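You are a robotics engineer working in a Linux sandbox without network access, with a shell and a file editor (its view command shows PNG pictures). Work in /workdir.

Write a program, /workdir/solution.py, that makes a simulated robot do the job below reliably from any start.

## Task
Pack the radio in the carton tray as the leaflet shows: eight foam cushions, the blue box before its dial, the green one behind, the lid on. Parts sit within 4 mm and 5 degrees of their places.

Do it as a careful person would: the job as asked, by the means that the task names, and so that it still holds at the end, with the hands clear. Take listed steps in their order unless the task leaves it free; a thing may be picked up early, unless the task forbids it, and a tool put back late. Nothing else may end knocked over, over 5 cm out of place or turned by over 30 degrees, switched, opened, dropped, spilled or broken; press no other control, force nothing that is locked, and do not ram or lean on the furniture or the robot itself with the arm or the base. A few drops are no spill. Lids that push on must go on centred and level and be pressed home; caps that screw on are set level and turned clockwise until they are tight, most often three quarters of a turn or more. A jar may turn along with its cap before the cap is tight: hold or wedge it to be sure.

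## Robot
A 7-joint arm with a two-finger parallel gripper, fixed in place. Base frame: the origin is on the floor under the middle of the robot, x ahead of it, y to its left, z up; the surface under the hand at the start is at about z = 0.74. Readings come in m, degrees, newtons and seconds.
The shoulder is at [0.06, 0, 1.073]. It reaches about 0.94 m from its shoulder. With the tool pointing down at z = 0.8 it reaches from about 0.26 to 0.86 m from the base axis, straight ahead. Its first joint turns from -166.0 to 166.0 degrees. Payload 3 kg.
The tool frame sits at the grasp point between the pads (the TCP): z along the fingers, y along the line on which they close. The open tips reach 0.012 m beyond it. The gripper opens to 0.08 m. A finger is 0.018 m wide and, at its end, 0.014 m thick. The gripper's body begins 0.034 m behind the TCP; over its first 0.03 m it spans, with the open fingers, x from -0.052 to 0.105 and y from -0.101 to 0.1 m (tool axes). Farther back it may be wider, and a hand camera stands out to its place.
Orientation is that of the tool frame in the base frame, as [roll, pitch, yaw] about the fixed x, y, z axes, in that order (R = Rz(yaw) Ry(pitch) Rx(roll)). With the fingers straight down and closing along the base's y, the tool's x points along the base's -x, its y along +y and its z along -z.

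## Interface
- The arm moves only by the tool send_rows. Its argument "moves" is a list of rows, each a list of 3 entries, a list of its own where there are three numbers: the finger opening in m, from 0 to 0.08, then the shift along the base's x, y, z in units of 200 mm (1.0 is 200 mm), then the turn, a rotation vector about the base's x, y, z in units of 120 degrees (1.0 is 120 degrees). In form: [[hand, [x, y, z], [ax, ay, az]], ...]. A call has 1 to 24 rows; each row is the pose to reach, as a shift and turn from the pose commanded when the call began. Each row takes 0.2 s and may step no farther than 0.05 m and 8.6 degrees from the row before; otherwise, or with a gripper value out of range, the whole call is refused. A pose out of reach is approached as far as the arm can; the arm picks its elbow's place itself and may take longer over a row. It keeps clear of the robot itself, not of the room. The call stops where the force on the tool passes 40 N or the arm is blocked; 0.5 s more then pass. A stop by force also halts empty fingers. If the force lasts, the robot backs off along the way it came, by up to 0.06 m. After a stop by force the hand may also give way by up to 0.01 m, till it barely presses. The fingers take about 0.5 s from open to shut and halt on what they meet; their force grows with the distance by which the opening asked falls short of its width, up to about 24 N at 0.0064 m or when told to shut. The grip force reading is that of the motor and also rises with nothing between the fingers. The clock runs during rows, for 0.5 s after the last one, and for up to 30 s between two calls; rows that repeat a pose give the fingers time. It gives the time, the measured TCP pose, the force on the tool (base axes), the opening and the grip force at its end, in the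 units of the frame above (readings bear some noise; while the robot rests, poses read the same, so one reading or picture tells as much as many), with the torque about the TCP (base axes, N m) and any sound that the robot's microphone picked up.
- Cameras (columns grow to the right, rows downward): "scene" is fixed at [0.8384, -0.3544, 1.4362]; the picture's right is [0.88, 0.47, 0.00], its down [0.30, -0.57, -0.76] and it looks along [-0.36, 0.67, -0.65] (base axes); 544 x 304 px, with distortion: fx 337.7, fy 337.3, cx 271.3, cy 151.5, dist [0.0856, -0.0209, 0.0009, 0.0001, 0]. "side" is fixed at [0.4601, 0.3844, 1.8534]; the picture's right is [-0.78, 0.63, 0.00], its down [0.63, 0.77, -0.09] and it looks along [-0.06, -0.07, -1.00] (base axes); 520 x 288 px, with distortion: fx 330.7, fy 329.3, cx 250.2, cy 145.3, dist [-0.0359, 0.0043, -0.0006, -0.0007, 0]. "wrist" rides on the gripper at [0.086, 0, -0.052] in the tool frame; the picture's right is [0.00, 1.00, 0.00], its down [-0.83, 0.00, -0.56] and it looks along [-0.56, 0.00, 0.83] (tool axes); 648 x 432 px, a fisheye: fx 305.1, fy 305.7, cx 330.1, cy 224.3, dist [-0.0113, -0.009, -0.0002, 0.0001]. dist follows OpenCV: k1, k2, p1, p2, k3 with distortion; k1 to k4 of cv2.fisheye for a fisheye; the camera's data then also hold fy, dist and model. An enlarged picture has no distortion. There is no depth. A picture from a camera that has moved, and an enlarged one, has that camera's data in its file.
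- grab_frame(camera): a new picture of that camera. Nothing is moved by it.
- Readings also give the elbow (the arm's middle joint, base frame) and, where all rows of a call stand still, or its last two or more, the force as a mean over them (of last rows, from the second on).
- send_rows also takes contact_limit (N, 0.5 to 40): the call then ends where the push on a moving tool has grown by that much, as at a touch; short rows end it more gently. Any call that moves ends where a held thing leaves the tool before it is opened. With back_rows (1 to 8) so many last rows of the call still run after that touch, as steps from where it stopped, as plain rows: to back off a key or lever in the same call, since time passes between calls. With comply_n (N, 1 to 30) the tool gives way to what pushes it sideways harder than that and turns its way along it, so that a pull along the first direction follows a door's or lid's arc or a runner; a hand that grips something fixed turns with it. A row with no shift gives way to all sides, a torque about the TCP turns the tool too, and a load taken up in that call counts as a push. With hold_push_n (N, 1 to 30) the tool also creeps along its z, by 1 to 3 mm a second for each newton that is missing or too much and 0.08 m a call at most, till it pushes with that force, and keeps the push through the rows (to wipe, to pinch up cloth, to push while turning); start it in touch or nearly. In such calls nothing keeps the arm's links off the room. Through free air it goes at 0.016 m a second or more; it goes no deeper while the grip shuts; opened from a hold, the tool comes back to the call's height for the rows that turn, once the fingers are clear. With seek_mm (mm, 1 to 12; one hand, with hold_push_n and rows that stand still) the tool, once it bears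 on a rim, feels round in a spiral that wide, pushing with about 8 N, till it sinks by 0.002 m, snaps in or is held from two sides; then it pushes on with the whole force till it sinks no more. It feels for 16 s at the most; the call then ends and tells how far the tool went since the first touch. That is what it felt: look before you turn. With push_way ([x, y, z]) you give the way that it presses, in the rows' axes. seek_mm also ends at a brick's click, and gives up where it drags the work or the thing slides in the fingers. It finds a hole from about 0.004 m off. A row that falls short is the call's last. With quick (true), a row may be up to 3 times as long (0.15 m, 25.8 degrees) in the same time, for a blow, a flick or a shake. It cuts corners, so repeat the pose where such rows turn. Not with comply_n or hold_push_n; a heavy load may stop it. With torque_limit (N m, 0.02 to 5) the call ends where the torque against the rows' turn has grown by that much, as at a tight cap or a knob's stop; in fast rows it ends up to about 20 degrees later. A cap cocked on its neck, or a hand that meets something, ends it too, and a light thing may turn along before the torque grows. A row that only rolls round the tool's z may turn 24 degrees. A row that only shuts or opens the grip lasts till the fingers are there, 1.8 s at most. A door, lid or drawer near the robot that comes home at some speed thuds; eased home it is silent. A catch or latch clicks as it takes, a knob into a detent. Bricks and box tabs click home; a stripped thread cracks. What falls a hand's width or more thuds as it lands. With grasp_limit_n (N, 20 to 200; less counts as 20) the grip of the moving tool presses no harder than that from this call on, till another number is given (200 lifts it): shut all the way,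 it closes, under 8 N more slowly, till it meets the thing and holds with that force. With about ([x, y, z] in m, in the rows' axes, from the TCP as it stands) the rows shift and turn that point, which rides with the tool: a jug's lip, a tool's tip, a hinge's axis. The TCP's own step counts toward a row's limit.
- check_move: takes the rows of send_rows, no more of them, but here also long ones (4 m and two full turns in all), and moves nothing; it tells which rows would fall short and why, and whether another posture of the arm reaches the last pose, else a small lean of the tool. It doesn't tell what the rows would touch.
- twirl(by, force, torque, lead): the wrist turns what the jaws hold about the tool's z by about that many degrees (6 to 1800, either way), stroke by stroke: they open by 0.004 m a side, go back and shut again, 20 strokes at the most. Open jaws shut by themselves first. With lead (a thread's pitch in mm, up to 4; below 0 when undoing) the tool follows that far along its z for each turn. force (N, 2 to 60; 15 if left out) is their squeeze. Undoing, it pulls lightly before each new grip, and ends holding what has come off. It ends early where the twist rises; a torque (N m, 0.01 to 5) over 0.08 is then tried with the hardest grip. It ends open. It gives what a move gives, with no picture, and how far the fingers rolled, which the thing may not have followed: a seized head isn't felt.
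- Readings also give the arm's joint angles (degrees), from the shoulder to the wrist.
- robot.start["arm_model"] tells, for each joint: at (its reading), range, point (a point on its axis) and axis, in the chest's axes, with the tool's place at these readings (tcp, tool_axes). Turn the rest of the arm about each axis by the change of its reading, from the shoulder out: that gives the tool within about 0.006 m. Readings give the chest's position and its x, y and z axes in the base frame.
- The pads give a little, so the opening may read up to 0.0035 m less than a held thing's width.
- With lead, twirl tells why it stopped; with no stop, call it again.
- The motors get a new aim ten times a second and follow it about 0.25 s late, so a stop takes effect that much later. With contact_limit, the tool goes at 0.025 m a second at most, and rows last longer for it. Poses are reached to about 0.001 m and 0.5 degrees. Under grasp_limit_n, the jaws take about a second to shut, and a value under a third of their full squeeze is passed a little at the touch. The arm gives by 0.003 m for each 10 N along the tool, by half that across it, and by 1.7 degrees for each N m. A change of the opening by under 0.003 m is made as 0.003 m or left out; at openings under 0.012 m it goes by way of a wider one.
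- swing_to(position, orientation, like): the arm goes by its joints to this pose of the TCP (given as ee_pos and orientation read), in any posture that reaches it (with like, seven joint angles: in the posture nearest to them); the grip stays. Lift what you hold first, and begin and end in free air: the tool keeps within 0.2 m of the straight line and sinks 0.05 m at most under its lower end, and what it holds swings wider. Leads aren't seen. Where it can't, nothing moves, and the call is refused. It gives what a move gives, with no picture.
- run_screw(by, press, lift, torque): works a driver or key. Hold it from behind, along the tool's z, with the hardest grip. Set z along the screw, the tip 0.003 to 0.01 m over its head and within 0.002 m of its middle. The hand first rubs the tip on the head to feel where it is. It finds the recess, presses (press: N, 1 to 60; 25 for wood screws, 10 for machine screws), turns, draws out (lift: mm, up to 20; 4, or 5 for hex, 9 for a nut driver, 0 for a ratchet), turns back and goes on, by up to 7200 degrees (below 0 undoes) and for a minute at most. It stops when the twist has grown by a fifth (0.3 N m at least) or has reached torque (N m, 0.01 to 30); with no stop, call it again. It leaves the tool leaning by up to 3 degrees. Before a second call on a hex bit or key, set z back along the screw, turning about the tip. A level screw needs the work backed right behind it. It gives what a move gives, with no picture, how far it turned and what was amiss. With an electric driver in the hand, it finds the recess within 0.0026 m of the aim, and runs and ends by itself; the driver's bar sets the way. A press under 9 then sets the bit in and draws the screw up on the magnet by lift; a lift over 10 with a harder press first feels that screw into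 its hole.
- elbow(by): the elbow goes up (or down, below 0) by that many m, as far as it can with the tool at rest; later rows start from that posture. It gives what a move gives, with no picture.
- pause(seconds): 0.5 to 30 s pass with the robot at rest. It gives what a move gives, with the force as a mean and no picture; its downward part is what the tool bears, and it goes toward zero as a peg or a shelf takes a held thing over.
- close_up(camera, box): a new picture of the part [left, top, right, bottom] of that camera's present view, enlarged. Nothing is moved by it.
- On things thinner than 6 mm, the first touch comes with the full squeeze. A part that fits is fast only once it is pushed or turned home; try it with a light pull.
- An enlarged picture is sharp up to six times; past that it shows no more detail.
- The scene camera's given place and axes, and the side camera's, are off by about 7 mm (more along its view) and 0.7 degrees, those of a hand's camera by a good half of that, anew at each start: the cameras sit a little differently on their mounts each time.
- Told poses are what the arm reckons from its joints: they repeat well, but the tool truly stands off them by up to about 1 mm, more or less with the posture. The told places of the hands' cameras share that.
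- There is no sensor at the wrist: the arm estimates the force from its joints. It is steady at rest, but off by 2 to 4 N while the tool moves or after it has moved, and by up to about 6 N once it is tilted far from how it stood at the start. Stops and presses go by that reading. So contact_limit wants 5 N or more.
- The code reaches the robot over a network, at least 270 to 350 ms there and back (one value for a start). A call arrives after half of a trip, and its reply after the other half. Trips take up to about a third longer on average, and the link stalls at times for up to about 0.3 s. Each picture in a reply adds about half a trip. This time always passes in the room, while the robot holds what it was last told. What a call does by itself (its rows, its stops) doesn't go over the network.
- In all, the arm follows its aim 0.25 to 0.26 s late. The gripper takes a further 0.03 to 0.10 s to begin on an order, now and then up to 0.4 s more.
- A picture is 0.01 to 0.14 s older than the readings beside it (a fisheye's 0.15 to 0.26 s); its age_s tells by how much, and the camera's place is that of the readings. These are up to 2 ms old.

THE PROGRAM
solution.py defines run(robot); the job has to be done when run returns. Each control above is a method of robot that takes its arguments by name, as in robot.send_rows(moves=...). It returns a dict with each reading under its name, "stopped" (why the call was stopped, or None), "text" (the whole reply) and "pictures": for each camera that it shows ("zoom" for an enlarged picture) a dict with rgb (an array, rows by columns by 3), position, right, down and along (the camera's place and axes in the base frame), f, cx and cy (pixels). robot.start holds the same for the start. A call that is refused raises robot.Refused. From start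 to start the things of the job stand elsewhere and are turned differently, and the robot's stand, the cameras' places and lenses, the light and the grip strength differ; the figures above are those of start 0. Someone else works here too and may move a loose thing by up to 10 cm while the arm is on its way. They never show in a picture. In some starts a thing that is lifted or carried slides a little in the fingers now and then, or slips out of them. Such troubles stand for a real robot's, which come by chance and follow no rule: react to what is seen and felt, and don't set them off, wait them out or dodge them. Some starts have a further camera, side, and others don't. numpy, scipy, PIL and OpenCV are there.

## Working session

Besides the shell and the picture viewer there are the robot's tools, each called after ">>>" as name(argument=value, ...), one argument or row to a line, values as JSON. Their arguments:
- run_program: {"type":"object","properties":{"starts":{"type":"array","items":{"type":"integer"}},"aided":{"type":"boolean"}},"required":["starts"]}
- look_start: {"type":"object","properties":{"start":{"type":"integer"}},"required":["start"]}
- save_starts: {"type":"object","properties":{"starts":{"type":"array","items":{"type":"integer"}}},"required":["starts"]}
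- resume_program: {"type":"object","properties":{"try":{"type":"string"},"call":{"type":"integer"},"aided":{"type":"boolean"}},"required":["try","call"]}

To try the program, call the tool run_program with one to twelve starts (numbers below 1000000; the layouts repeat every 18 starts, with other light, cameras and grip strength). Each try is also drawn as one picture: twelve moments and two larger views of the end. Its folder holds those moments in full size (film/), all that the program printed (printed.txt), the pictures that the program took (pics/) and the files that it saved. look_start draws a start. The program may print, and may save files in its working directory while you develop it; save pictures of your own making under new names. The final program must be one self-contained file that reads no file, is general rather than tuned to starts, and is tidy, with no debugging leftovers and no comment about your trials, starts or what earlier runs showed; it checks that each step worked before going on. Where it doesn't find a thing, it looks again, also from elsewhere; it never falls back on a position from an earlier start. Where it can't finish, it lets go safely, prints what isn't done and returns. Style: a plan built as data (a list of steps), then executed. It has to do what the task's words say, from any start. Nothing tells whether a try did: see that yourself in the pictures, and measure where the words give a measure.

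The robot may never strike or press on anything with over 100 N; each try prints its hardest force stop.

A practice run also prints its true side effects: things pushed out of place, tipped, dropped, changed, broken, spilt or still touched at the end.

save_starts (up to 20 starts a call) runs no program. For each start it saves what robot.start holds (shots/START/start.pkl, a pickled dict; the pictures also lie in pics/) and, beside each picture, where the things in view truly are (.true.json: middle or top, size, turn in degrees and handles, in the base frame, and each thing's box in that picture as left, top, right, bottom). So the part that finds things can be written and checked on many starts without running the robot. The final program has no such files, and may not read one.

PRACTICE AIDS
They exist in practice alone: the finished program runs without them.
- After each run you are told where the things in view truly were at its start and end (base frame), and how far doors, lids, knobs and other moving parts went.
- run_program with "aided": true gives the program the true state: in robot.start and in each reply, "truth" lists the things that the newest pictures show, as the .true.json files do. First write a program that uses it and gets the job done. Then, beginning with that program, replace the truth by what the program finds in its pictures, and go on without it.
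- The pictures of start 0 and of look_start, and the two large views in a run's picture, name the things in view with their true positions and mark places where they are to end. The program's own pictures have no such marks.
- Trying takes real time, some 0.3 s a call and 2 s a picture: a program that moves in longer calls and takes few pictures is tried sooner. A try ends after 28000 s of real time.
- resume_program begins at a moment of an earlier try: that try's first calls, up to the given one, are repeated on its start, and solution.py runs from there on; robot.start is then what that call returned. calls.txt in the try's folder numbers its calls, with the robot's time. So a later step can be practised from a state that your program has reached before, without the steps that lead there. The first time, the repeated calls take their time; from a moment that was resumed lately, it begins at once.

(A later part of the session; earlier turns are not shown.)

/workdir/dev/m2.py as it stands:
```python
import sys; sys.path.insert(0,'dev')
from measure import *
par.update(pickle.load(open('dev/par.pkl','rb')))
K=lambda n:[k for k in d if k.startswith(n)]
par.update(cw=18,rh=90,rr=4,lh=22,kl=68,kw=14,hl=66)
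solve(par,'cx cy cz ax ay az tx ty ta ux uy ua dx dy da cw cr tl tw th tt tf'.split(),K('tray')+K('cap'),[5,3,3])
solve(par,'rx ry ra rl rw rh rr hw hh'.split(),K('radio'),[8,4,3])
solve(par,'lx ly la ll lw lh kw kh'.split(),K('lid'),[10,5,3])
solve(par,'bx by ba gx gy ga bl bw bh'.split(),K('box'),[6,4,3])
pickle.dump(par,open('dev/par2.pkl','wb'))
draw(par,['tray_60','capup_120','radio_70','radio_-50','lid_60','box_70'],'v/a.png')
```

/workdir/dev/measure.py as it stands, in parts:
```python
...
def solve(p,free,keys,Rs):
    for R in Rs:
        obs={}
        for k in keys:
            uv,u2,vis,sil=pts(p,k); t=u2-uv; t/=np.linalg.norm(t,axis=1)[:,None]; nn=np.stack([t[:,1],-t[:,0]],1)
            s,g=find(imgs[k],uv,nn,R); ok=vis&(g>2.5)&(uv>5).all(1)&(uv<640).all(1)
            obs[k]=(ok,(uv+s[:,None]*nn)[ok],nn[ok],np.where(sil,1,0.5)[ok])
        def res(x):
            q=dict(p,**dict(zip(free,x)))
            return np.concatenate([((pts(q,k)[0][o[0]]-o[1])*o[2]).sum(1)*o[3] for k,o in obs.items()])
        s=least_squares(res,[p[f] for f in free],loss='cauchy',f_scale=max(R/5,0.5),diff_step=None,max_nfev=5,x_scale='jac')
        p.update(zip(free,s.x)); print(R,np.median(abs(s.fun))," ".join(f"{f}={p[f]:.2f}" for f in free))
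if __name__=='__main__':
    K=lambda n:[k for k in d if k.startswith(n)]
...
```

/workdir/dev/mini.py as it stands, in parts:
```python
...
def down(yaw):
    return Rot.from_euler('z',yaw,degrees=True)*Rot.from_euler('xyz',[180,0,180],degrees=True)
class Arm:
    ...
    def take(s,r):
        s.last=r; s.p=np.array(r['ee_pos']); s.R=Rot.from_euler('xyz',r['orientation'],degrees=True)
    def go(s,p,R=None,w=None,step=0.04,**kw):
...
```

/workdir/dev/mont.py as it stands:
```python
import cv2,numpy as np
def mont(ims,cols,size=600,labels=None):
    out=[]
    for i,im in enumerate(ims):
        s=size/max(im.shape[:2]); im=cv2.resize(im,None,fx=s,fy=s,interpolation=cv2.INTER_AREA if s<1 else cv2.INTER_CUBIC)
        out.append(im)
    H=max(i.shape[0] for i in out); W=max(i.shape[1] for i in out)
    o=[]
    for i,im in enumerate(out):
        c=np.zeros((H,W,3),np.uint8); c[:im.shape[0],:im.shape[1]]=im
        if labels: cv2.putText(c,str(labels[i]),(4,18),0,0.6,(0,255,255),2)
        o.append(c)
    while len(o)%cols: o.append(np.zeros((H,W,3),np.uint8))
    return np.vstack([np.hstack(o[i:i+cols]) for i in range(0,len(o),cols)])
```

View /workdir/v/a.png

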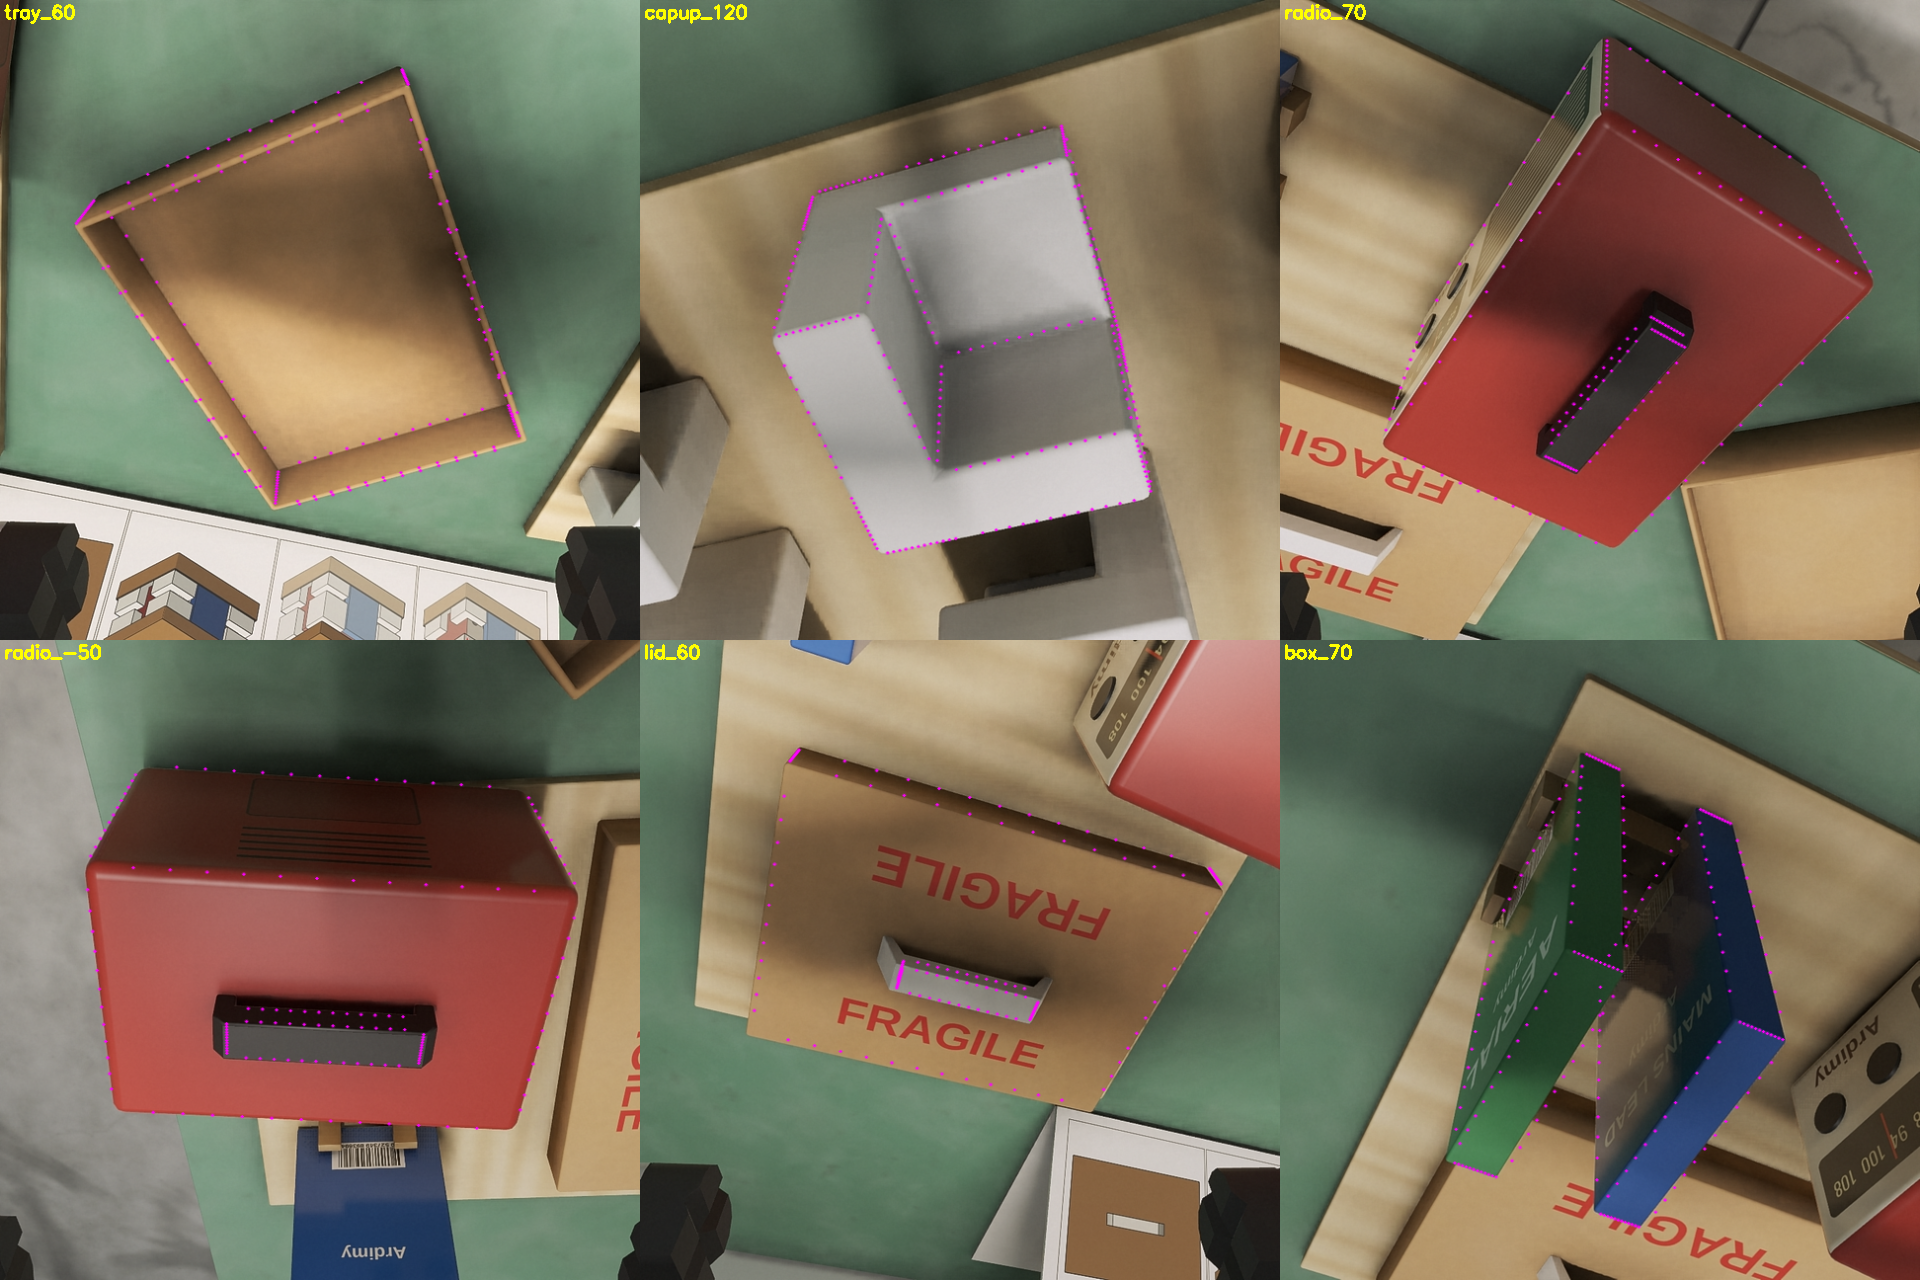

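```bash
cd /workdir; python3 - <<'E'
s=open('dev/measure.py').read()
a=s.index("        s=least_squares"); b=s.index("if __name__")
s=s[:a]+'''        x=np.array([p[f] for f in free],float); r0=res(x); J=np.stack([(res(x+0.01*e)-r0)/0.01 for e in np.eye(len(x))],1); dx=np.zeros(len(x))
        for it in range(12):
            w=1/(1+((r0+J@dx)/max(R/5,0.5))**2) if it else np.ones(len(r0))
            dx=-np.linalg.solve((J.T*w)@J+np.eye(len(x))*1.0,(J.T*w)@r0)
        p.update(zip(free,x+dx))
    print(R,round(np.median(abs(r0+J@dx)),3)," ".join(f"{f}={p[f]:.2f}" for f in free))
'''+s[b:]
open('dev/measure.py','w').write(s)
E
sed -i 's/\[5,3,3\]/[5,3,3,3]/; s/\[8,4,3\]/[8,6,4,3,3]/; s/\[10,5,3\]/[12,10,5,3,3]/' dev/m2.py;  time python3 dev/m2.py
```

```text
3 0.324 cx=-0.45 cy=-1.47 cz=-4.98 ax=0.24 ay=-0.32 az=-0.33 tx=510.45 ty=380.35 ta=82.76 ux=328.42 uy=493.27 ua=-132.64 dx=396.39 dy=566.61 da=-132.69 cw=17.85 cr=1.69 tl=203.99 tw=153.87 th=33.34 tt=2.56 tf=3.42
3 0.399 rx=565.44 ry=142.56 ra=37.07 rl=160.17 rw=110.23 rh=89.34 rr=4.82 hw=15.84 hh=105.99
3 0.48 lx=757.77 ly=223.13 la=-46.52 ll=206.97 lw=156.69 lh=25.92 kw=16.80 kh=46.49
3 0.353 bx=682.49 by=41.40 ba=43.50 gx=712.89 gy=9.48 ga=43.64 bl=76.07 bw=14.94 bh=119.64
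real	0m11.134s
user	0m11.144s
sys	0m0.183s
```

```bash
cd /workdir; cat dev/mini.py > solution.py; cat >> solution.py <<'E'
def run(robot):
    a=Arm(robot)
    out={}
    def rep(n,r): print(n,r['t'],r['stopped'],r['ee_pos'],r['orientation'],r['contact_force'],r.get('mean force'),r['torque'],r['gripper_width'],r['gripper_force'],r['joint angles'],{k:v for k,v in r.items() if 'sound' in k or 'hear' in k})
    def raw(n):
        r=robot.grab_frame(camera='wrist'); out[n]=dict(r['pictures']['wrist'],tcp=a.p.copy(),R=a.R.as_matrix(),w=a.last['gripper_width'])
    def zoom(n,box,cam='wrist'):
        r=robot.close_up(camera=cam,box=box); out[n]=dict(r['pictures']['zoom'],tcp=a.p.copy(),R=a.R.as_matrix(),w=a.last['gripper_width'])
    a.go([0.51,0.381,1.0],down(83))
    a.go([0.48,0.37,0.83],down(83))
    for w in (0.08,0.056,0.03,0.016,0.0):
        r=robot.send_rows(moves=[[w,[0,0,0],[0,0,0]]]); a.w=w; a.take(r); rep(f'w{w}',r)
        raw(f'raw{w}')
        if w==0.08:
            zoom('L',[150,280,270,400]); zoom('R',[390,280,510,400])
        else: zoom(f'z{w}',[220,270,440,420])
    zoom('sc',[255,100,320,170],'scene')
    r=a.go([0.48,0.37,0.77]); rep('low',r)
    r=a.go([0.48,0.37,0.745],step=0.002,contact_limit=6); rep('touch',r); print(r['text'])
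    r=robot.pause(seconds=0.5); rep('pause',r)
    r=robot.send_rows(moves=[[0,[0,0,0],[0,0,0]]]*2); a.take(r); rep('hold',r)
    r=a.go([0.48,0.37,0.8]); rep('up',r)
    r=a.go([0.48,0.37,0.8],w=0.03); rep('up',r)
    r=a.go([0.48,0.37,0.77]); rep('low',r)
    r=a.go([0.48,0.37,0.745],step=0.002,contact_limit=6); rep('touch',r)
    r=a.go([0.48,0.37,0.9]); rep('up',r)
    for p,y in (([0.328,0.494,0.9],47),([0.6,0.3,0.95],140),([0.6,0.3,0.9],140),([0.48,0.37,0.9],0)):
        r=a.go(p,down(y)); rep(f'to {p} {y}',r)
        r=robot.pause(seconds=0.5); rep('pause',r); a.take(r)
        r=a.go(p,down(y)); rep(f'again',r)
        r=a.go(p,down(y)); rep(f'again',r)
    pickle.dump(out,open('fingers.pkl','wb'))
E
```

```text
(no output)
```

>>> run_program(
  starts=[0],
)

```text
start 0: the program ran to its end; ended at 62 s after 44 calls; force stops 0; side effects: none; picture: runs/005_start0/film.png
truly, at the start (base frame, m): shallow carton tray middle [0.51, 0.381, 0.757], turned 83.0 degrees; foam cushion cap middle [0.125, 0.545, 0.777], turned -43.0 degrees; foam cushion cap middle [0.192, 0.483, 0.777], turned 47.0 degrees; foam cushion cap middle [0.26, 0.421, 0.777], turned 137.0 degrees; foam cushion cap middle [0.328, 0.494, 0.777], turned -133.0 degrees; foam cushion cap middle [0.26, 0.556, 0.777], turned 179.0 degrees; foam cushion cap middle [0.193, 0.619, 0.777], turned -87.0 degrees; foam cushion cap middle [0.328, 0.63, 0.777], turned 5.0 degrees; foam cushion cap middle [0.396, 0.567, 0.777], turned 91.0 degrees; red table radio middle [0.565, 0.143, 0.802], turned 37.0 degrees; blue lead box middle [0.682, 0.042, 0.811], turned 44.0 degrees; green aerial box middle [0.712, 0.01, 0.811], turned 44.0 degrees; carton lid with a handle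 middle [0.757, 0.224, 0.773], turned -46.0 degrees; board for foam cushions middle [0.274, 0.571, 0.744], turned -43.0 degrees; leaflet for the packed radio middle [0.694, 0.586, 0.873], turned -46.0 degrees
truly, at the end (base frame, m): shallow carton tray middle [0.51, 0.381, 0.757], turned 83.0 degrees; foam cushion cap middle [0.125, 0.545, 0.777], turned -43.0 degrees; foam cushion cap middle [0.192, 0.483, 0.777], turned 47.0 degrees; foam cushion cap middle [0.26, 0.421, 0.777], turned 137.0 degrees; foam cushion cap middle [0.328, 0.494, 0.777], turned -133.0 degrees; foam cushion cap middle [0.26, 0.556, 0.777], turned 179.0 degrees; foam cushion cap middle [0.193, 0.619, 0.777], turned -87.0 degrees; foam cushion cap middle [0.328, 0.63, 0.777], turned 5.0 degrees; foam cushion cap middle [0.396, 0.567, 0.777], turned 91.0 degrees; red table radio middle [0.565, 0.143, 0.802], turned 37.0 degrees; blue lead box middle [0.682, 0.042, 0.811], turned 44.0 degrees; green aerial box middle [0.712, 0.01, 0.811], turned 44.0 degrees; carton lid with a handle middle [0.757, 0.224, 0.773], turned -46.0 degrees; leaflet for the packed radio middle [0.694, 0.586, 0.873], turned -46.0 degrees; board for foam cushions middle [0.274, 0.571, 0.744], turned -43.0 degrees; board for the radio middle [0.71, 0.165, 0.755], turned -46.0 degrees
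1, 2.2, 0.8] [-0.95, 2.14, 0.89] [-0.18, -0.22, 0.09] 0.0299 0.1 [58.3, 16.5, 3.2, 124.4, -1.0, 39.2, 15.1] {}
again 38.6 None [0.3281, 0.4936, 0.9007] [-179.6, 0.2, -133.0] [-0.9, 1.9, 0.4] None [-0.21, -0.21, 0.11] 0.0299 0.1 [58.7, 16.2, 2.9, 124.8, -1.9, 39.0, 16.0] {}
again 39.9 None [0.3275, 0.4948, 0.8997] [179.7, -0.1, -133.0] [-0.7, 1.5, 0.6] None [-0.21, -0.26, 0.25] 0.0299 0.0 [58.3, 16.4, 3.2, 124.5, -1.0, 39.1, 15.2] {}
to [0.6, 0.3, 0.95] 140 43.4 None [0.6005, 0.299, 0.9495] [-180.0, 0.2, -39.9] [-0.4, -0.6, 1.6] None [0.22, -0.12, 0.15] 0.0299 0.0 [26.4, 19.7, 2.7, 110.8, -1.0, 49.6, -110.6] {}
pause 44.8 None [0.6003, 0.2993, 0.9497] [-180.0, 0.1, -40.0] [-0.4, -0.5, 2.0] [-0.42, -0.56, 1.86] [0.2, -0.09, 0.15] 0.0299 0.1 [26.4, 19.6, 2.7, 110.8, -1.0, 49.6, -110.4] {}
again 46.1 None [0.5998, 0.3002, 0.9507] [-180.0, 0.1, -39.9] [-0.1, -0.9, 1.7] None [0.2, -0.12, 0.19] 0.0299 0.0 [26.5, 19.6, 2.7, 110.8, -1.0, 49.7, -110.3] {}
again 47.3 None [0.5998, 0.3, 0.9495] [-180.0, 0.1, -39.9] [-0.2, -1.1, 1.8] None [0.19, -0.17, 0.17] 0.0299 0.1 [26.5, 19.7, 2.7, 110.8, -1.0, 49.6, -110.3] {}
to [0.6, 0.3, 0.9] 140 48.8 None [0.5999, 0.3002, 0.9003] [-180.0, 0.1, -39.9] [-1.6, -0.9, -1.1] None [-0.04, -0.21, -0.08] 0.0299 0.2 [26.3, 24.2, 2.9, 112.0, -1.6, 43.8, -110.0] {}
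pause 50.2 None [0.5999, 0.3002, 0.9003] [-180.0, 0.1, -39.9] [-1.4, -0.9, -1.0] [-1.46, -0.95, -1.01] [-0.05, -0.19, -0.08] 0.0299 0.1 [26.3, 24.2, 2.9, 112.0, -1.6, 43.8, -110.0] {}
again 51.5 None [0.6003, 0.2995, 0.8993] [179.9, -0.4, -40.4] [-1.8, -1.2, -0.2] None [0.01, -0.18, -0.08] 0.0299 0.2 [26.6, 24.3, 2.6, 112.1, -2.1, 43.7, -109.1] {}
again 52.9 None [0.5999, 0.3001, 0.9005] [-179.9, 0.1, -39.9] [-1.7, -1.1, -0.1] None [0.1, -0.23, -0.15] 0.0299 0.1 [26.2, 24.2, 3.0, 112.0, -1.6, 43.8, -110.0] {}
to [0.48, 0.37, 0.9] 0 57.5 None [0.4801, 0.3707, 0.8996] [180.0, 0.1, -179.8] [1.7, -1.0, 2.0] None [0.17, 0.14, -0.04] 0.0299 0.0 [56.1, 16.7, -14.7, 125.0, 6.5, 39.0, 36.8] {}
pause 58.9 None [0.4802, 0.3705, 0.8996] [180.0, 0.1, -179.7] [1.7, -1.0, 2.1] [1.66, -0.97, 2.09] [0.17, 0.12, -0.03] 0.0299 0.1 [56.1, 16.7, -14.7, 124.9, 6.5, 39.0, 36.7] {}
again 60.2 None [0.4798, 0.3695, 0.9004] [180.0, 0.1, 179.8] [1.3, -0.7, 2.2] None [0.15, 0.01, -0.18] 0.0299 0.0 [56.1, 16.4, -14.8, 125.2, 6.4, 39.1, 37.2] {}
again 61.5 None [0.4799, 0.3703, 0.9004] [-179.7, -0.4, 179.8] [1.0, -1.3, 1.7] None [0.29, 0.01, -0.15] 0.0299 0.1 [56.0, 16.7, -14.7, 124.7, 6.6, 39.8, 37.1] {}
```

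```bash
cd /workdir; cat runs/005_start0/printed.txt; python3 -c "
import pickle,sys; sys.path.insert(0,'dev')
from mont import *
d=pickle.load(open('runs/005_start0/fingers.pkl','rb'))
ks=['raw0.08','raw0.056','raw0.016','L','R','z0.056','z0.016','z0.0','sc']
cv2.imwrite(f'v/a.png',mont([d[k]['rgb'][...,::-1] for k in ks],3,620,ks))
"
```

```text
w0.08 6.2 None [0.4797, 0.3697, 0.83] [-180.0, -0.1, -97.0] [1.1, -0.2, 0.8] [1.17, -0.3, 0.79] [0.07, 0.12, 0.02] 0.08 0.2 [43.2, 24.5, -1.7, 125.1, 1.3, 30.5, -42.5] {}
w0.056 9.1 None [0.4797, 0.3696, 0.8299] [-180.0, -0.1, -97.0] [1.1, -0.4, 0.9] [1.15, -0.33, 0.8] [0.09, 0.13, 0.06] 0.0559 0.1 [43.2, 24.5, -1.7, 125.1, 1.3, 30.5, -42.5] {}
w0.03 11.4 None [0.4797, 0.3696, 0.8299] [-180.0, -0.1, -97.0] [1.1, -0.4, 0.9] [1.17, -0.32, 0.83] [0.07, 0.13, 0.06] 0.0299 0.1 [43.2, 24.5, -1.7, 125.1, 1.3, 30.5, -42.5] {}
w0.016 13.8 None [0.4797, 0.3696, 0.8299] [-180.0, -0.1, -97.0] [1.1, -0.5, 0.9] [1.15, -0.33, 0.87] [0.09, 0.13, 0.05] 0.0161 0.0 [43.2, 24.5, -1.7, 125.1, 1.3, 30.5, -42.5] {}
w0.0 16.2 None [0.4797, 0.3696, 0.8299] [-180.0, -0.1, -97.0] [1.1, -0.3, 0.7] [1.16, -0.32, 0.86] [0.09, 0.12, 0.05] 0.0 18.8 [43.2, 24.5, -1.7, 125.1, 1.3, 30.5, -42.5] {}
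low 19.3 None [0.48, 0.3705, 0.7699] [-180.0, -0.1, -97.0] [-1.0, -0.1, 0.9] None [-0.04, 0.09, 0.09] 0.0 19.1 [42.6, 32.8, -1.0, 123.2, 1.3, 24.1, -42.4] {}
STOP stopped in row 10: the force on the tool changed by as much as was asked; the commanded pose now lies on the row's line, as far along as the tool got
touch 22.1 stopped in row 10: the force on the tool changed by as much as was asked; the commanded pose now lies on the row's line, as far along as the tool got [0.4808, 0.3702, 0.756] [-180.0, -0.1, -97.0] [-1.8, -0.5, 0.9] None [0.03, -0.02, -0.07] 0.0 18.5 [42.3, 34.8, -0.9, 122.5, 1.2, 22.8, -42.4] {}
t: 22.1
ee_pos: [0.4808, 0.3702, 0.756]
orientation: [-180.0, -0.1, -97.0]
contact_force: [-1.8, -0.5, 0.9]
torque: [0.03, -0.02, -0.07]
gripper_width: 0.0
gripper_force: 18.5
joint angles: [42.3, 34.8, -0.9, 122.5, 1.2, 22.8, -42.4]
elbow: [0.244, 0.1659, 1.2848]
joints allow a turn about the tool's z of: [200.0, -210.0]
chest position: [0.0, -0.0002, 1.073]
chest axes: [[1.0, 0.0, 0.0], [0.0, 1.0, 0.0], [0.0, 0.0, 1.0]]
stopped in row 10: the force on the tool changed by as much as was asked; the commanded pose now lies on the row's line, as far along as the tool got
pause 23.6 None [0.4808, 0.3702, 0.756] [-180.0, -0.1, -97.0] [-1.9, -0.7, 1.4] [-1.86, -0.52, 1.03] [0.04, -0.01, -0.06] 0.0 19.1 [42.3, 34.8, -0.9, 122.5, 1.2, 22.8, -42.4] {}
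hold 24.8 None [0.4808, 0.3701, 0.756] [-180.0, -0.1, -97.0] [-1.8, -0.4, 0.6] [-1.82, -0.5, 0.99] [0.01, -0.03, -0.07] 0.0 19.5 [42.3, 34.8, -0.9, 122.5, 1.2, 22.8, -42.4] {}
up 26.3 None [0.4794, 0.3699, 0.8004] [-180.0, 0.0, -97.0] [0.2, 0.5, 0.7] None [0.06, -0.06, -0.04] 0.0 18.6 [42.3, 28.4, -0.8, 124.5, 0.7, 27.1, -42.0] {}
up 27.8 None [0.4802, 0.3705, 0.7992] [-180.0, -0.1, -97.0] [-0.1, -0.1, 0.7] None [0.07, -0.13, 0.02] 0.0299 0.1 [42.2, 28.7, -0.8, 124.2, 0.7, 27.1, -42.0] {}
low 29.1 None [0.4801, 0.3696, 0.7707] [-180.0, -0.1, -97.0] [-2.0, 0.6, 2.0] None [0.01, -0.11, -0.09] 0.0299 0.1 [41.9, 32.6, -0.5, 123.4, 0.6, 24.1, -42.0] {}
STOP stopped in row 10: the force on the tool changed by as much as was asked; the commanded pose now lies on the row's line, as far along as the tool got
touch 32.0 stopped in row 10: the force on the tool changed by as much as was asked; the commanded pose now lies on the row's line, as far along as the tool got [0.4803, 0.3704, 0.7559] [-180.0, -0.1, -97.0] [0.4, 1.0, 3.7] None [-0.08, -0.1, -0.09] 0.0299 0.0 [41.8, 34.8, -0.4, 122.5, 0.5, 22.8, -41.9] {}
up 33.9 None [0.4793, 0.3689, 0.9] [180.0, -0.1, -97.1] [-0.7, -0.5, 0.6] None [0.04, 0.02, 0.12] 0.0299 0.0 [40.9, 15.9, 0.5, 125.3, -0.3, 38.8, -41.4] {}
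to [0.328, 0.494, 0.9] 47 35.9 None [0.3276, 0.4945, 0.8999] [179.8, -0.1, -133.1] [-0.5, 1.1, 1.4] None [0.01, -0.15, 0.04] 0.0299 0.1 [58.4, 16.4, 3.2, 124.5, -1.0, 39.1, 15.3] {}
pause 37.4 None [0.3284, 0.4947, 0.8997] [179.7, -0.1, -133.0] [-1.1, 2.2, 0.8] [-0.95, 2.14, 0.89] [-0.18, -0.22, 0.09] 0.0299 0.1 [58.3, 16.5, 3.2, 124.4, -1.0, 39.2, 15.1] {}
again 38.6 None [0.3281, 0.4936, 0.9007] [-179.6, 0.2, -133.0] [-0.9, 1.9, 0.4] None [-0.21, -0.21, 0.11] 0.0299 0.1 [58.7, 16.2, 2.9, 124.8, -1.9, 39.0, 16.0] {}
again 39.9 None [0.3275, 0.4948, 0.8997] [179.7, -0.1, -133.0] [-0.7, 1.5, 0.6] None [-0.21, -0.26, 0.25] 0.0299 0.0 [58.3, 16.4, 3.2, 124.5, -1.0, 39.1, 15.2] {}
to [0.6, 0.3, 0.95] 140 43.4 None [0.6005, 0.299, 0.9495] [-180.0, 0.2, -39.9] [-0.4, -0.6, 1.6] None [0.22, -0.12, 0.15] 0.0299 0.0 [26.4, 19.7, 2.7, 110.8, -1.0, 49.6, -110.6] {}
pause 44.8 None [0.6003, 0.2993, 0.9497] [-180.0, 0.1, -40.0] [-0.4, -0.5, 2.0] [-0.42, -0.56, 1.86] [0.2, -0.09, 0.15] 0.0299 0.1 [26.4, 19.6, 2.7, 110.8, -1.0, 49.6, -110.4] {}
again 46.1 None [0.5998, 0.3002, 0.9507] [-180.0, 0.1, -39.9] [-0.1, -0.9, 1.7] None [0.2, -0.12, 0.19] 0.0299 0.0 [26.5, 19.6, 2.7, 110.8, -1.0, 49.7, -110.3] {}
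again 47.3 None [0.5998, 0.3, 0.9495] [-180.0, 0.1, -39.9] [-0.2, -1.1, 1.8] None [0.19, -0.17, 0.17] 0.0299 0.1 [26.5, 19.7, 2.7, 110.8, -1.0, 49.6, -110.3] {}
to [0.6, 0.3, 0.9] 140 48.8 None [0.5999, 0.3002, 0.9003] [-180.0, 0.1, -39.9] [-1.6, -0.9, -1.1] None [-0.04, -0.21, -0.08] 0.0299 0.2 [26.3, 24.2, 2.9, 112.0, -1.6, 43.8, -110.0] {}
pause 50.2 None [0.5999, 0.3002, 0.9003] [-180.0, 0.1, -39.9] [-1.4, -0.9, -1.0] [-1.46, -0.95, -1.01] [-0.05, -0.19, -0.08] 0.0299 0.1 [26.3, 24.2, 2.9, 112.0, -1.6, 43.8, -110.0] {}
again 51.5 None [0.6003, 0.2995, 0.8993] [179.9, -0.4, -40.4] [-1.8, -1.2, -0.2] None [0.01, -0.18, -0.08] 0.0299 0.2 [26.6, 24.3, 2.6, 112.1, -2.1, 43.7, -109.1] {}
again 52.9 None [0.5999, 0.3001, 0.9005] [-179.9, 0.1, -39.9] [-1.7, -1.1, -0.1] None [0.1, -0.23, -0.15] 0.0299 0.1 [26.2, 24.2, 3.0, 112.0, -1.6, 43.8, -110.0] {}
to [0.48, 0.37, 0.9] 0 57.5 None [0.4801, 0.3707, 0.8996] [180.0, 0.1, -179.8] [1.7, -1.0, 2.0] None [0.17, 0.14, -0.04] 0.0299 0.0 [56.1, 16.7, -14.7, 125.0, 6.5, 39.0, 36.8] {}
pause 58.9 None [0.4802, 0.3705, 0.8996] [180.0, 0.1, -179.7] [1.7, -1.0, 2.1] [1.66, -0.97, 2.09] [0.17, 0.12, -0.03] 0.0299 0.1 [56.1, 16.7, -14.7, 124.9, 6.5, 39.0, 36.7] {}
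again 60.2 None [0.4798, 0.3695, 0.9004] [180.0, 0.1, 179.8] [1.3, -0.7, 2.2] None [0.15, 0.01, -0.18] 0.0299 0.0 [56.1, 16.4, -14.8, 125.2, 6.4, 39.1, 37.2] {}
again 61.5 None [0.4799, 0.3703, 0.9004] [-179.7, -0.4, 179.8] [1.0, -1.3, 1.7] None [0.29, 0.01, -0.15] 0.0299 0.1 [56.0, 16.7, -14.7, 124.7, 6.6, 39.8, 37.1] {}
```

View /workdir/v/a.png

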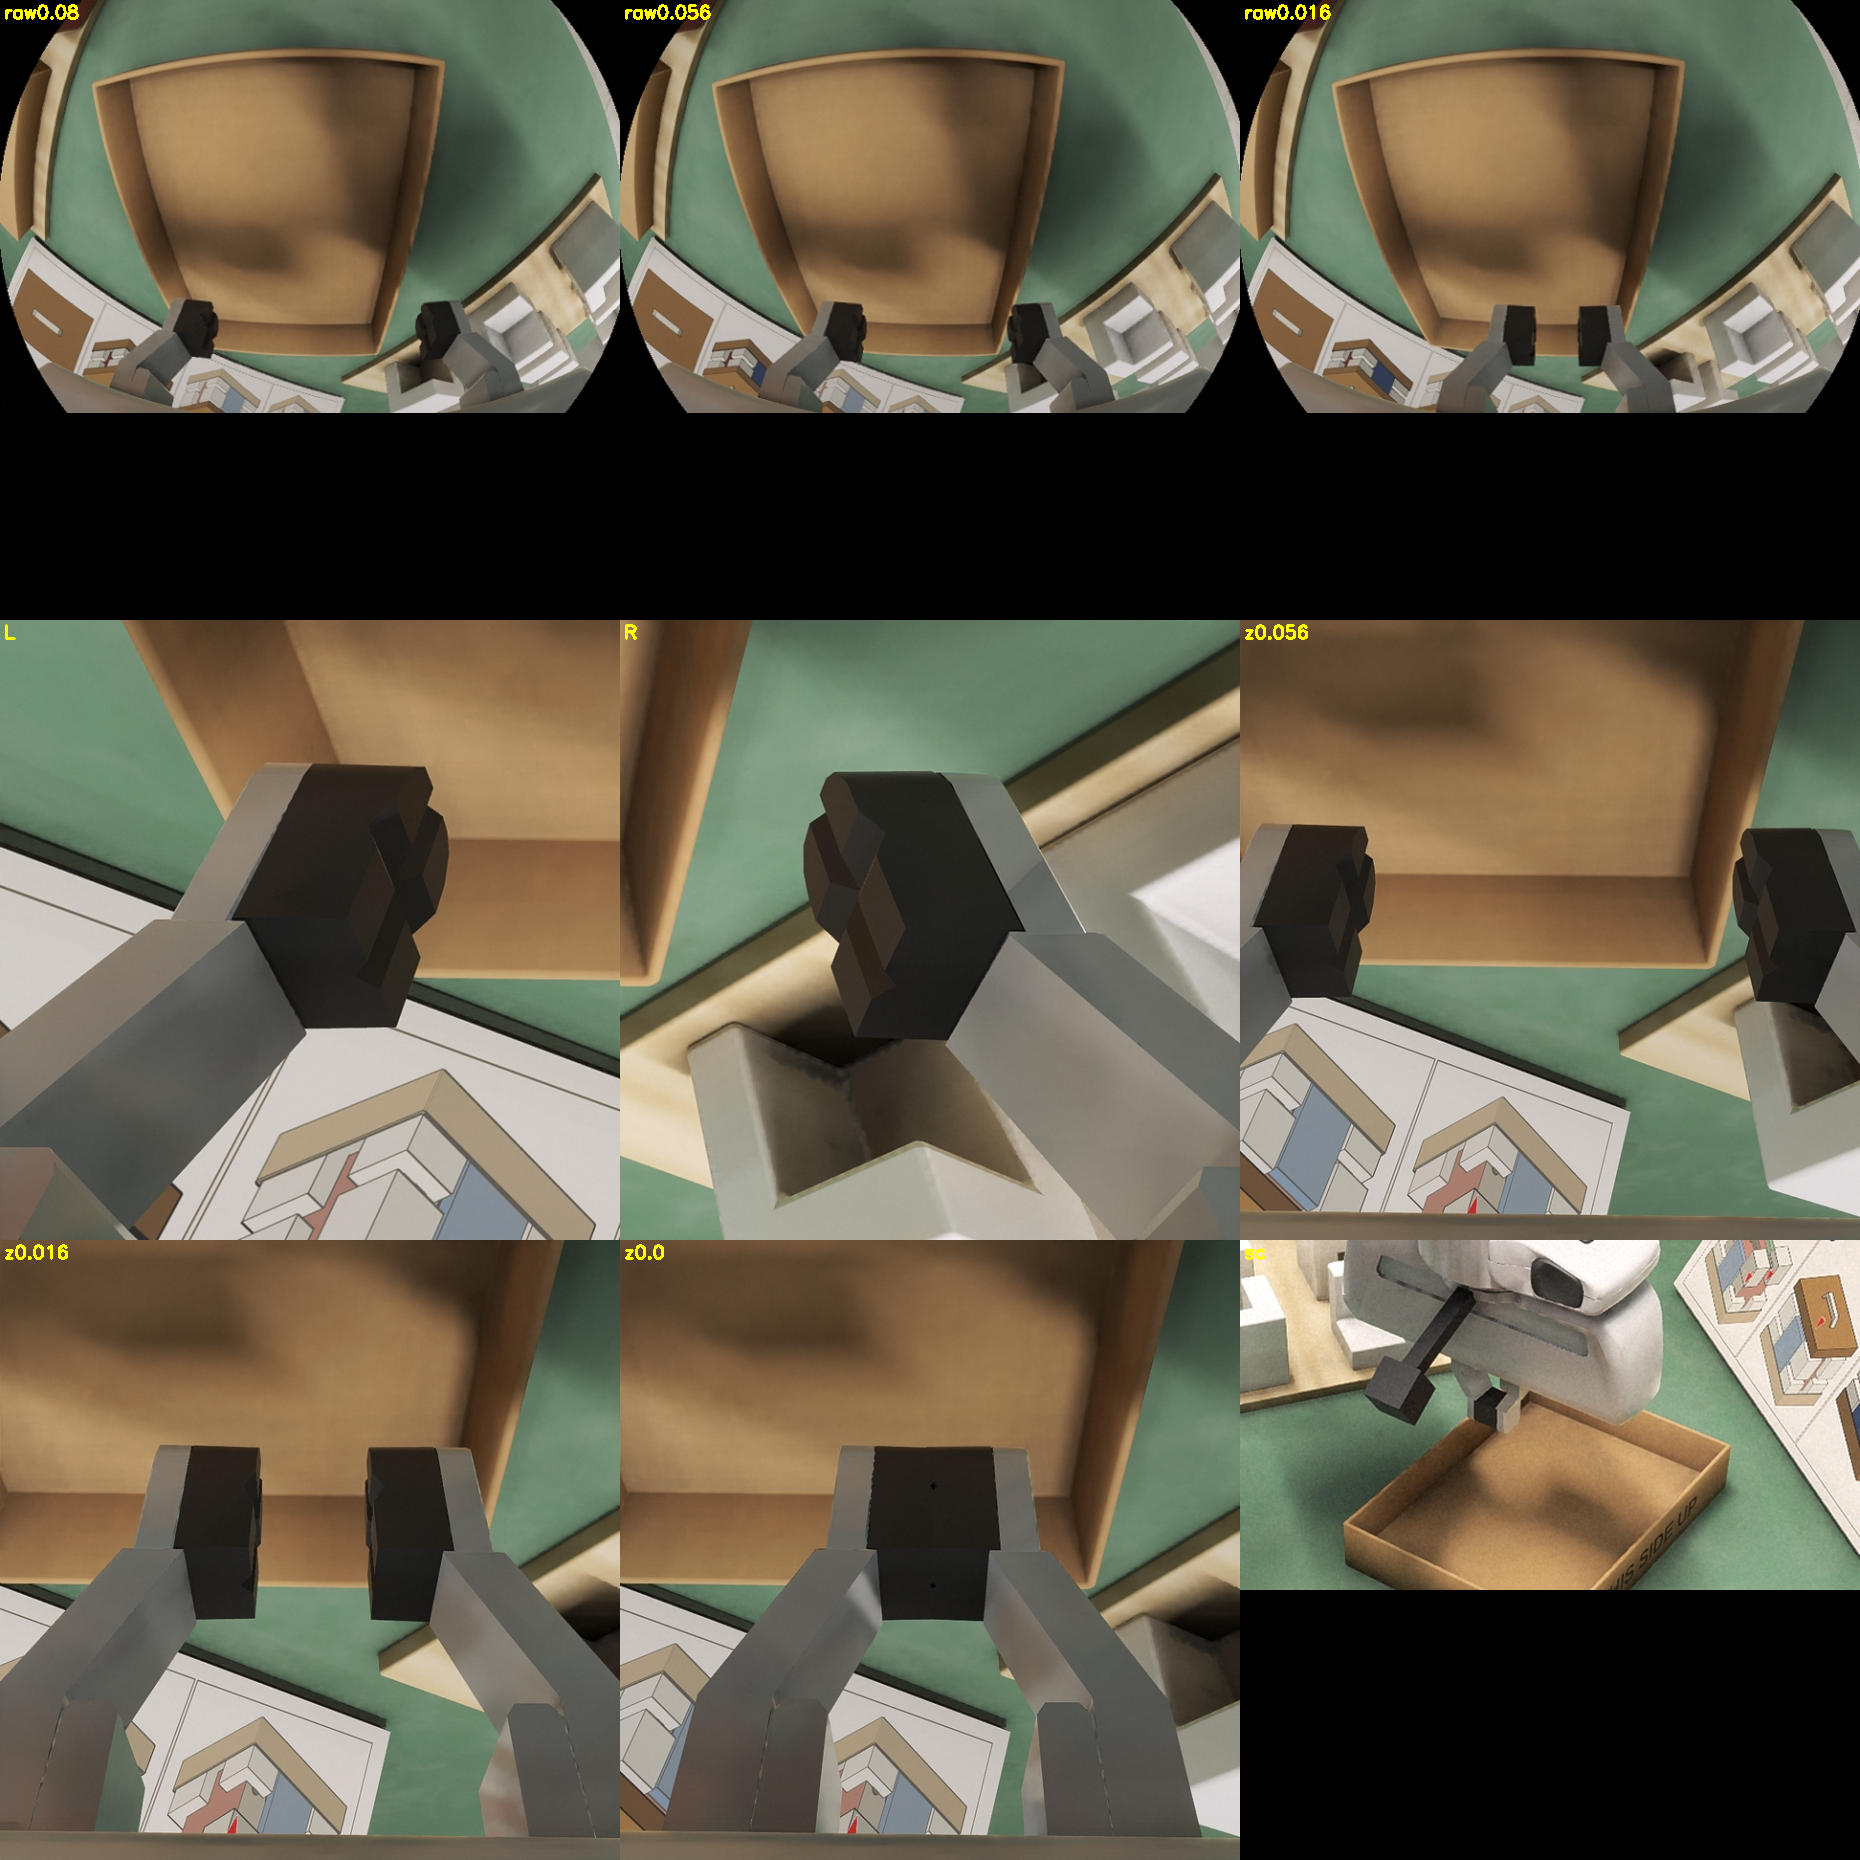

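```bash
cd /workdir; cat dev/mini.py > solution.py; cat >> solution.py <<'E'
def run(robot):
    a=Arm(robot)
    cp=a.p.copy(); cR=a.R
    def go(p,R,step=0.04,hold=0,tag='',**kw):
        nonlocal cp,cR
        d=np.array(p)-cp; rv=(R*cR.inv()).as_rotvec(degrees=True)
        n=int(max(np.ceil(np.linalg.norm(d)/step),np.ceil(np.linalg.norm(rv)/8),1))
        rows=[[0.03,(d*i/n/0.2).tolist(),(rv*i/n/120).tolist()] for i in range(1,n+1)]
        rows+=[rows[-1]]*hold
        r=robot.send_rows(moves=rows,**kw); a.take(r); cp=np.array(p,float); cR=R
        print(tag,r['t'],np.round(cp*1e3,1),'err',np.round((a.p-cp)*1e3,1),np.round((a.R*cR.inv()).as_rotvec(degrees=True),1),r['contact_force'],r['stopped'] or '')
    R=down(60); p=np.array([0.51,0.381,0.95])
    go(p,R,tag='start')
    go(p,R,hold=5,tag='hold')
    for i in list(range(1,8))+list(range(6,-3,-1)): go(p+[0.0003*i,0,0],R,tag='x')
    go(p,R)
    for step,hold,kw in ((0.04,0,{}),(0.01,0,{}),(0.003,0,{}),(0.003,4,{}),(0.005,0,dict(contact_limit=8)),(0.005,3,dict(contact_limit=8))):
        go(p-[0,0,0.05],R,step,hold,f'down {step} {hold} {kw}',**kw)
        go(p-[0,0,0.06],R,step,hold,f'down2',**kw)
        go(p-[0,0,0.065],R,step,hold,f'down3',**kw)
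        go(p,R,tag='up')
    for i in (1,2,3,4,3,2,1,0): go(p,down(60+0.2*i),tag='yaw')
    for i in (1,2,3,4,3,2,1,0): go(p,R*Rot.from_euler('x',0.2*i,degrees=True),tag='roll')
E
```

```text
(no output)
```

>>> run_program(
  starts=[0],
)

```text
start 0: the program ran to its end; ended at 87 s after 59 calls; force stops 0; side effects: none; picture: runs/006_start0/film.png
truly, at the start (base frame, m): shallow carton tray middle [0.51, 0.381, 0.757], turned 83.0 degrees; foam cushion cap middle [0.125, 0.545, 0.777], turned -43.0 degrees; foam cushion cap middle [0.192, 0.483, 0.777], turned 47.0 degrees; foam cushion cap middle [0.26, 0.421, 0.777], turned 137.0 degrees; foam cushion cap middle [0.328, 0.494, 0.777], turned -133.0 degrees; foam cushion cap middle [0.26, 0.556, 0.777], turned 179.0 degrees; foam cushion cap middle [0.193, 0.619, 0.777], turned -87.0 degrees; foam cushion cap middle [0.328, 0.63, 0.777], turned 5.0 degrees; foam cushion cap middle [0.396, 0.567, 0.777], turned 91.0 degrees; red table radio middle [0.565, 0.143, 0.802], turned 37.0 degrees; blue lead box middle [0.682, 0.042, 0.811], turned 44.0 degrees; green aerial box middle [0.712, 0.01, 0.811], turned 44.0 degrees; carton lid with a handle middle [0.757, 0.224, 0.773], turned -46.0 degrees; board for foam cushions middle [0.274, 0.571, 0.744], turned -43.0 degrees; leaflet for the packed radio middle [0.694, 0.586, 0.873], turned -46.0 degrees
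truly, at the end (base frame, m): shallow carton tray middle [0.51, 0.381, 0.757], turned 83.0 degrees; foam cushion cap middle [0.125, 0.545, 0.777], turned -43.0 degrees; foam cushion cap middle [0.192, 0.483, 0.777], turned 47.0 degrees; foam cushion cap middle [0.26, 0.421, 0.777], turned 137.0 degrees; foam cushion cap middle [0.328, 0.494, 0.777], turned -133.0 degrees; foam cushion cap middle [0.26, 0.556, 0.777], turned 179.0 degrees; foam cushion cap middle [0.193, 0.619, 0.777], turned -87.0 degrees; foam cushion cap middle [0.328, 0.63, 0.777], turned 5.0 degrees; foam cushion cap middle [0.396, 0.567, 0.777], turned 91.0 degrees; red table radio middle [0.565, 0.143, 0.802], turned 37.0 degrees; blue lead box middle [0.682, 0.042, 0.811], turned 44.0 degrees; green aerial box middle [0.712, 0.01, 0.811], turned 44.0 degrees; carton lid with a handle middle [0.757, 0.224, 0.773], turned -46.0 degrees; leaflet for the packed radio middle [0.694, 0.586, 0.873], turned -46.0 degrees; board for the radio middle [0.71, 0.165, 0.755], turned -46.0 degrees; board for foam cushions middle [0.274, 0.571, 0.744], turned -43.0 degrees
 0.4, 0.6] 
down3 41.1 [510. 381. 885.] err [0.  0.5 0.4] [-0.  0.  0.] [-1.0, -0.2, 1.1] 
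up 42.4 [510. 381. 950.] err [-0.5  0.  -0.2] [-0.  0.  0.] [-1.6, 0.8, -1.2] 
down 0.003 4 {} 47.5 [510. 381. 900.] err [-0.1  0.5 -0.1] [-0.  0.  0.] [0.0, 0.2, 2.1] 
down2 50.0 [510. 381. 890.] err [-0.3  0.6  0.5] [-0.  0.  0.] [-1.0, -0.4, 0.8] 
down3 52.2 [510. 381. 885.] err [-0.3  0.6  0.5] [-0.  0.  0.] [-1.2, 0.0, 1.4] 
up 53.4 [510. 381. 950.] err [-0.5  0.4  0.1] [-0.  0.  0.] [-1.2, -1.0, 0.9] 
down 0.005 0 {'contact_limit': 8} 56.5 [510. 381. 900.] err [-0.1  0.3  0.2] [-0.  0.  0.] [-0.9, -1.0, 1.9] 
down2 58.0 [510. 381. 890.] err [-0.2  0.3  0.2] [-0.  0.  0.] [-1.0, -1.0, 0.2] 
down3 59.1 [510. 381. 885.] err [0.  0.3 0.2] [-0.  0.  0.] [-0.8, -1.1, 0.8] 
up 60.4 [510. 381. 950.] err [-0.6 -0.2  0. ] [-0.  0.  0.] [-0.9, -0.5, 1.9] 
down 0.005 3 {'contact_limit': 8} 64.1 [510. 381. 900.] err [-0.2  0.1  0.1] [-0.  0.  0.] [0.3, -1.1, 0.9] 
down2 66.2 [510. 381. 890.] err [0.  0.2 0. ] [-0.  0.  0.] [-0.7, -0.1, 1.0] 
down3 67.8 [510. 381. 885.] err [0.1 0.2 0.2] [-0.  0.  0.] [-0.1, -0.6, 0.5] 
up 69.1 [510. 381. 950.] err [-0.4 -0.1  0.4] [-0.  0.  0.] [-0.4, 1.1, -0.1] 
yaw 70.2 [510. 381. 950.] err [-0.3  0.   0. ] [-0.   0.  -0.2] [-0.6, 1.1, 0.1] 
yaw 71.3 [510. 381. 950.] err [-0.3  0.   0.1] [-0.  -0.   0.2] [-0.5, 0.8, 0.4] 
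yaw 72.4 [510. 381. 950.] err [-0.3  0.   0.1] [-0.  -0.  -0.1] [-0.6, 0.6, 0.3] 
yaw 73.5 [510. 381. 950.] err [-0.3  0.   0.1] [-0.   0.  -0.3] [-0.6, 0.7, 0.3] 
yaw 74.5 [510. 381. 950.] err [-0.3  0.   0.1] [-0.  -0.  -0.1] [-0.6, 0.8, 0.4] 
yaw 75.6 [510. 381. 950.] err [-0.3  0.   0.1] [-0.   0.   0.1] [-0.6, 0.8, 0.4] 
yaw 76.7 [510. 381. 950.] err [-0.3  0.   0.1] [0.  0.  0.3] [-0.5, 0.7, 0.4] 
yaw 77.7 [510. 381. 950.] err [-0.3  0.   0.1] [-0. -0.  0.] [-0.1, 1.4, 0.5] 
roll 78.8 [510. 381. 950.] err [-0.3  0.   0.1] [0.1 0.2 0. ] [-0.1, 1.2, 0.4] 
roll 79.8 [510. 381. 950.] err [-0.5  0.2  0.1] [-0.3  0.1  0. ] [-0.2, 1.0, 0.8] 
roll 81.0 [510. 381. 950.] err [-0.4  0.1  0.1] [-0.2  0.3 -0. ] [0.0, 0.9, 0.8] 
roll 82.1 [510. 381. 950.] err [-0.4  0.1  0.2] [ 0.2 -0.   0. ] [-0.2, 0.8, 0.6] 
roll 83.2 [510. 381. 950.] err [-0.4  0.1  0.1] [ 0.1 -0.2 -0. ] [-0.4, 0.8, 0.7] 
roll 84.2 [510. 381. 950.] err [-0.4  0.1  0.1] [-0.3  0.1  0. ] [-0.1, 0.2, 1.2] 
roll 85.4 [510. 381. 950.] err [-0.3  0.1  0.2] [0.1 0.2 0.1] [0.5, 0.6, 0.6] 
roll 86.5 [510. 381. 950.] err [-0.3  0.   0.2] [-0. -0.  0.] [0.5, 0.2, 0.6]
```

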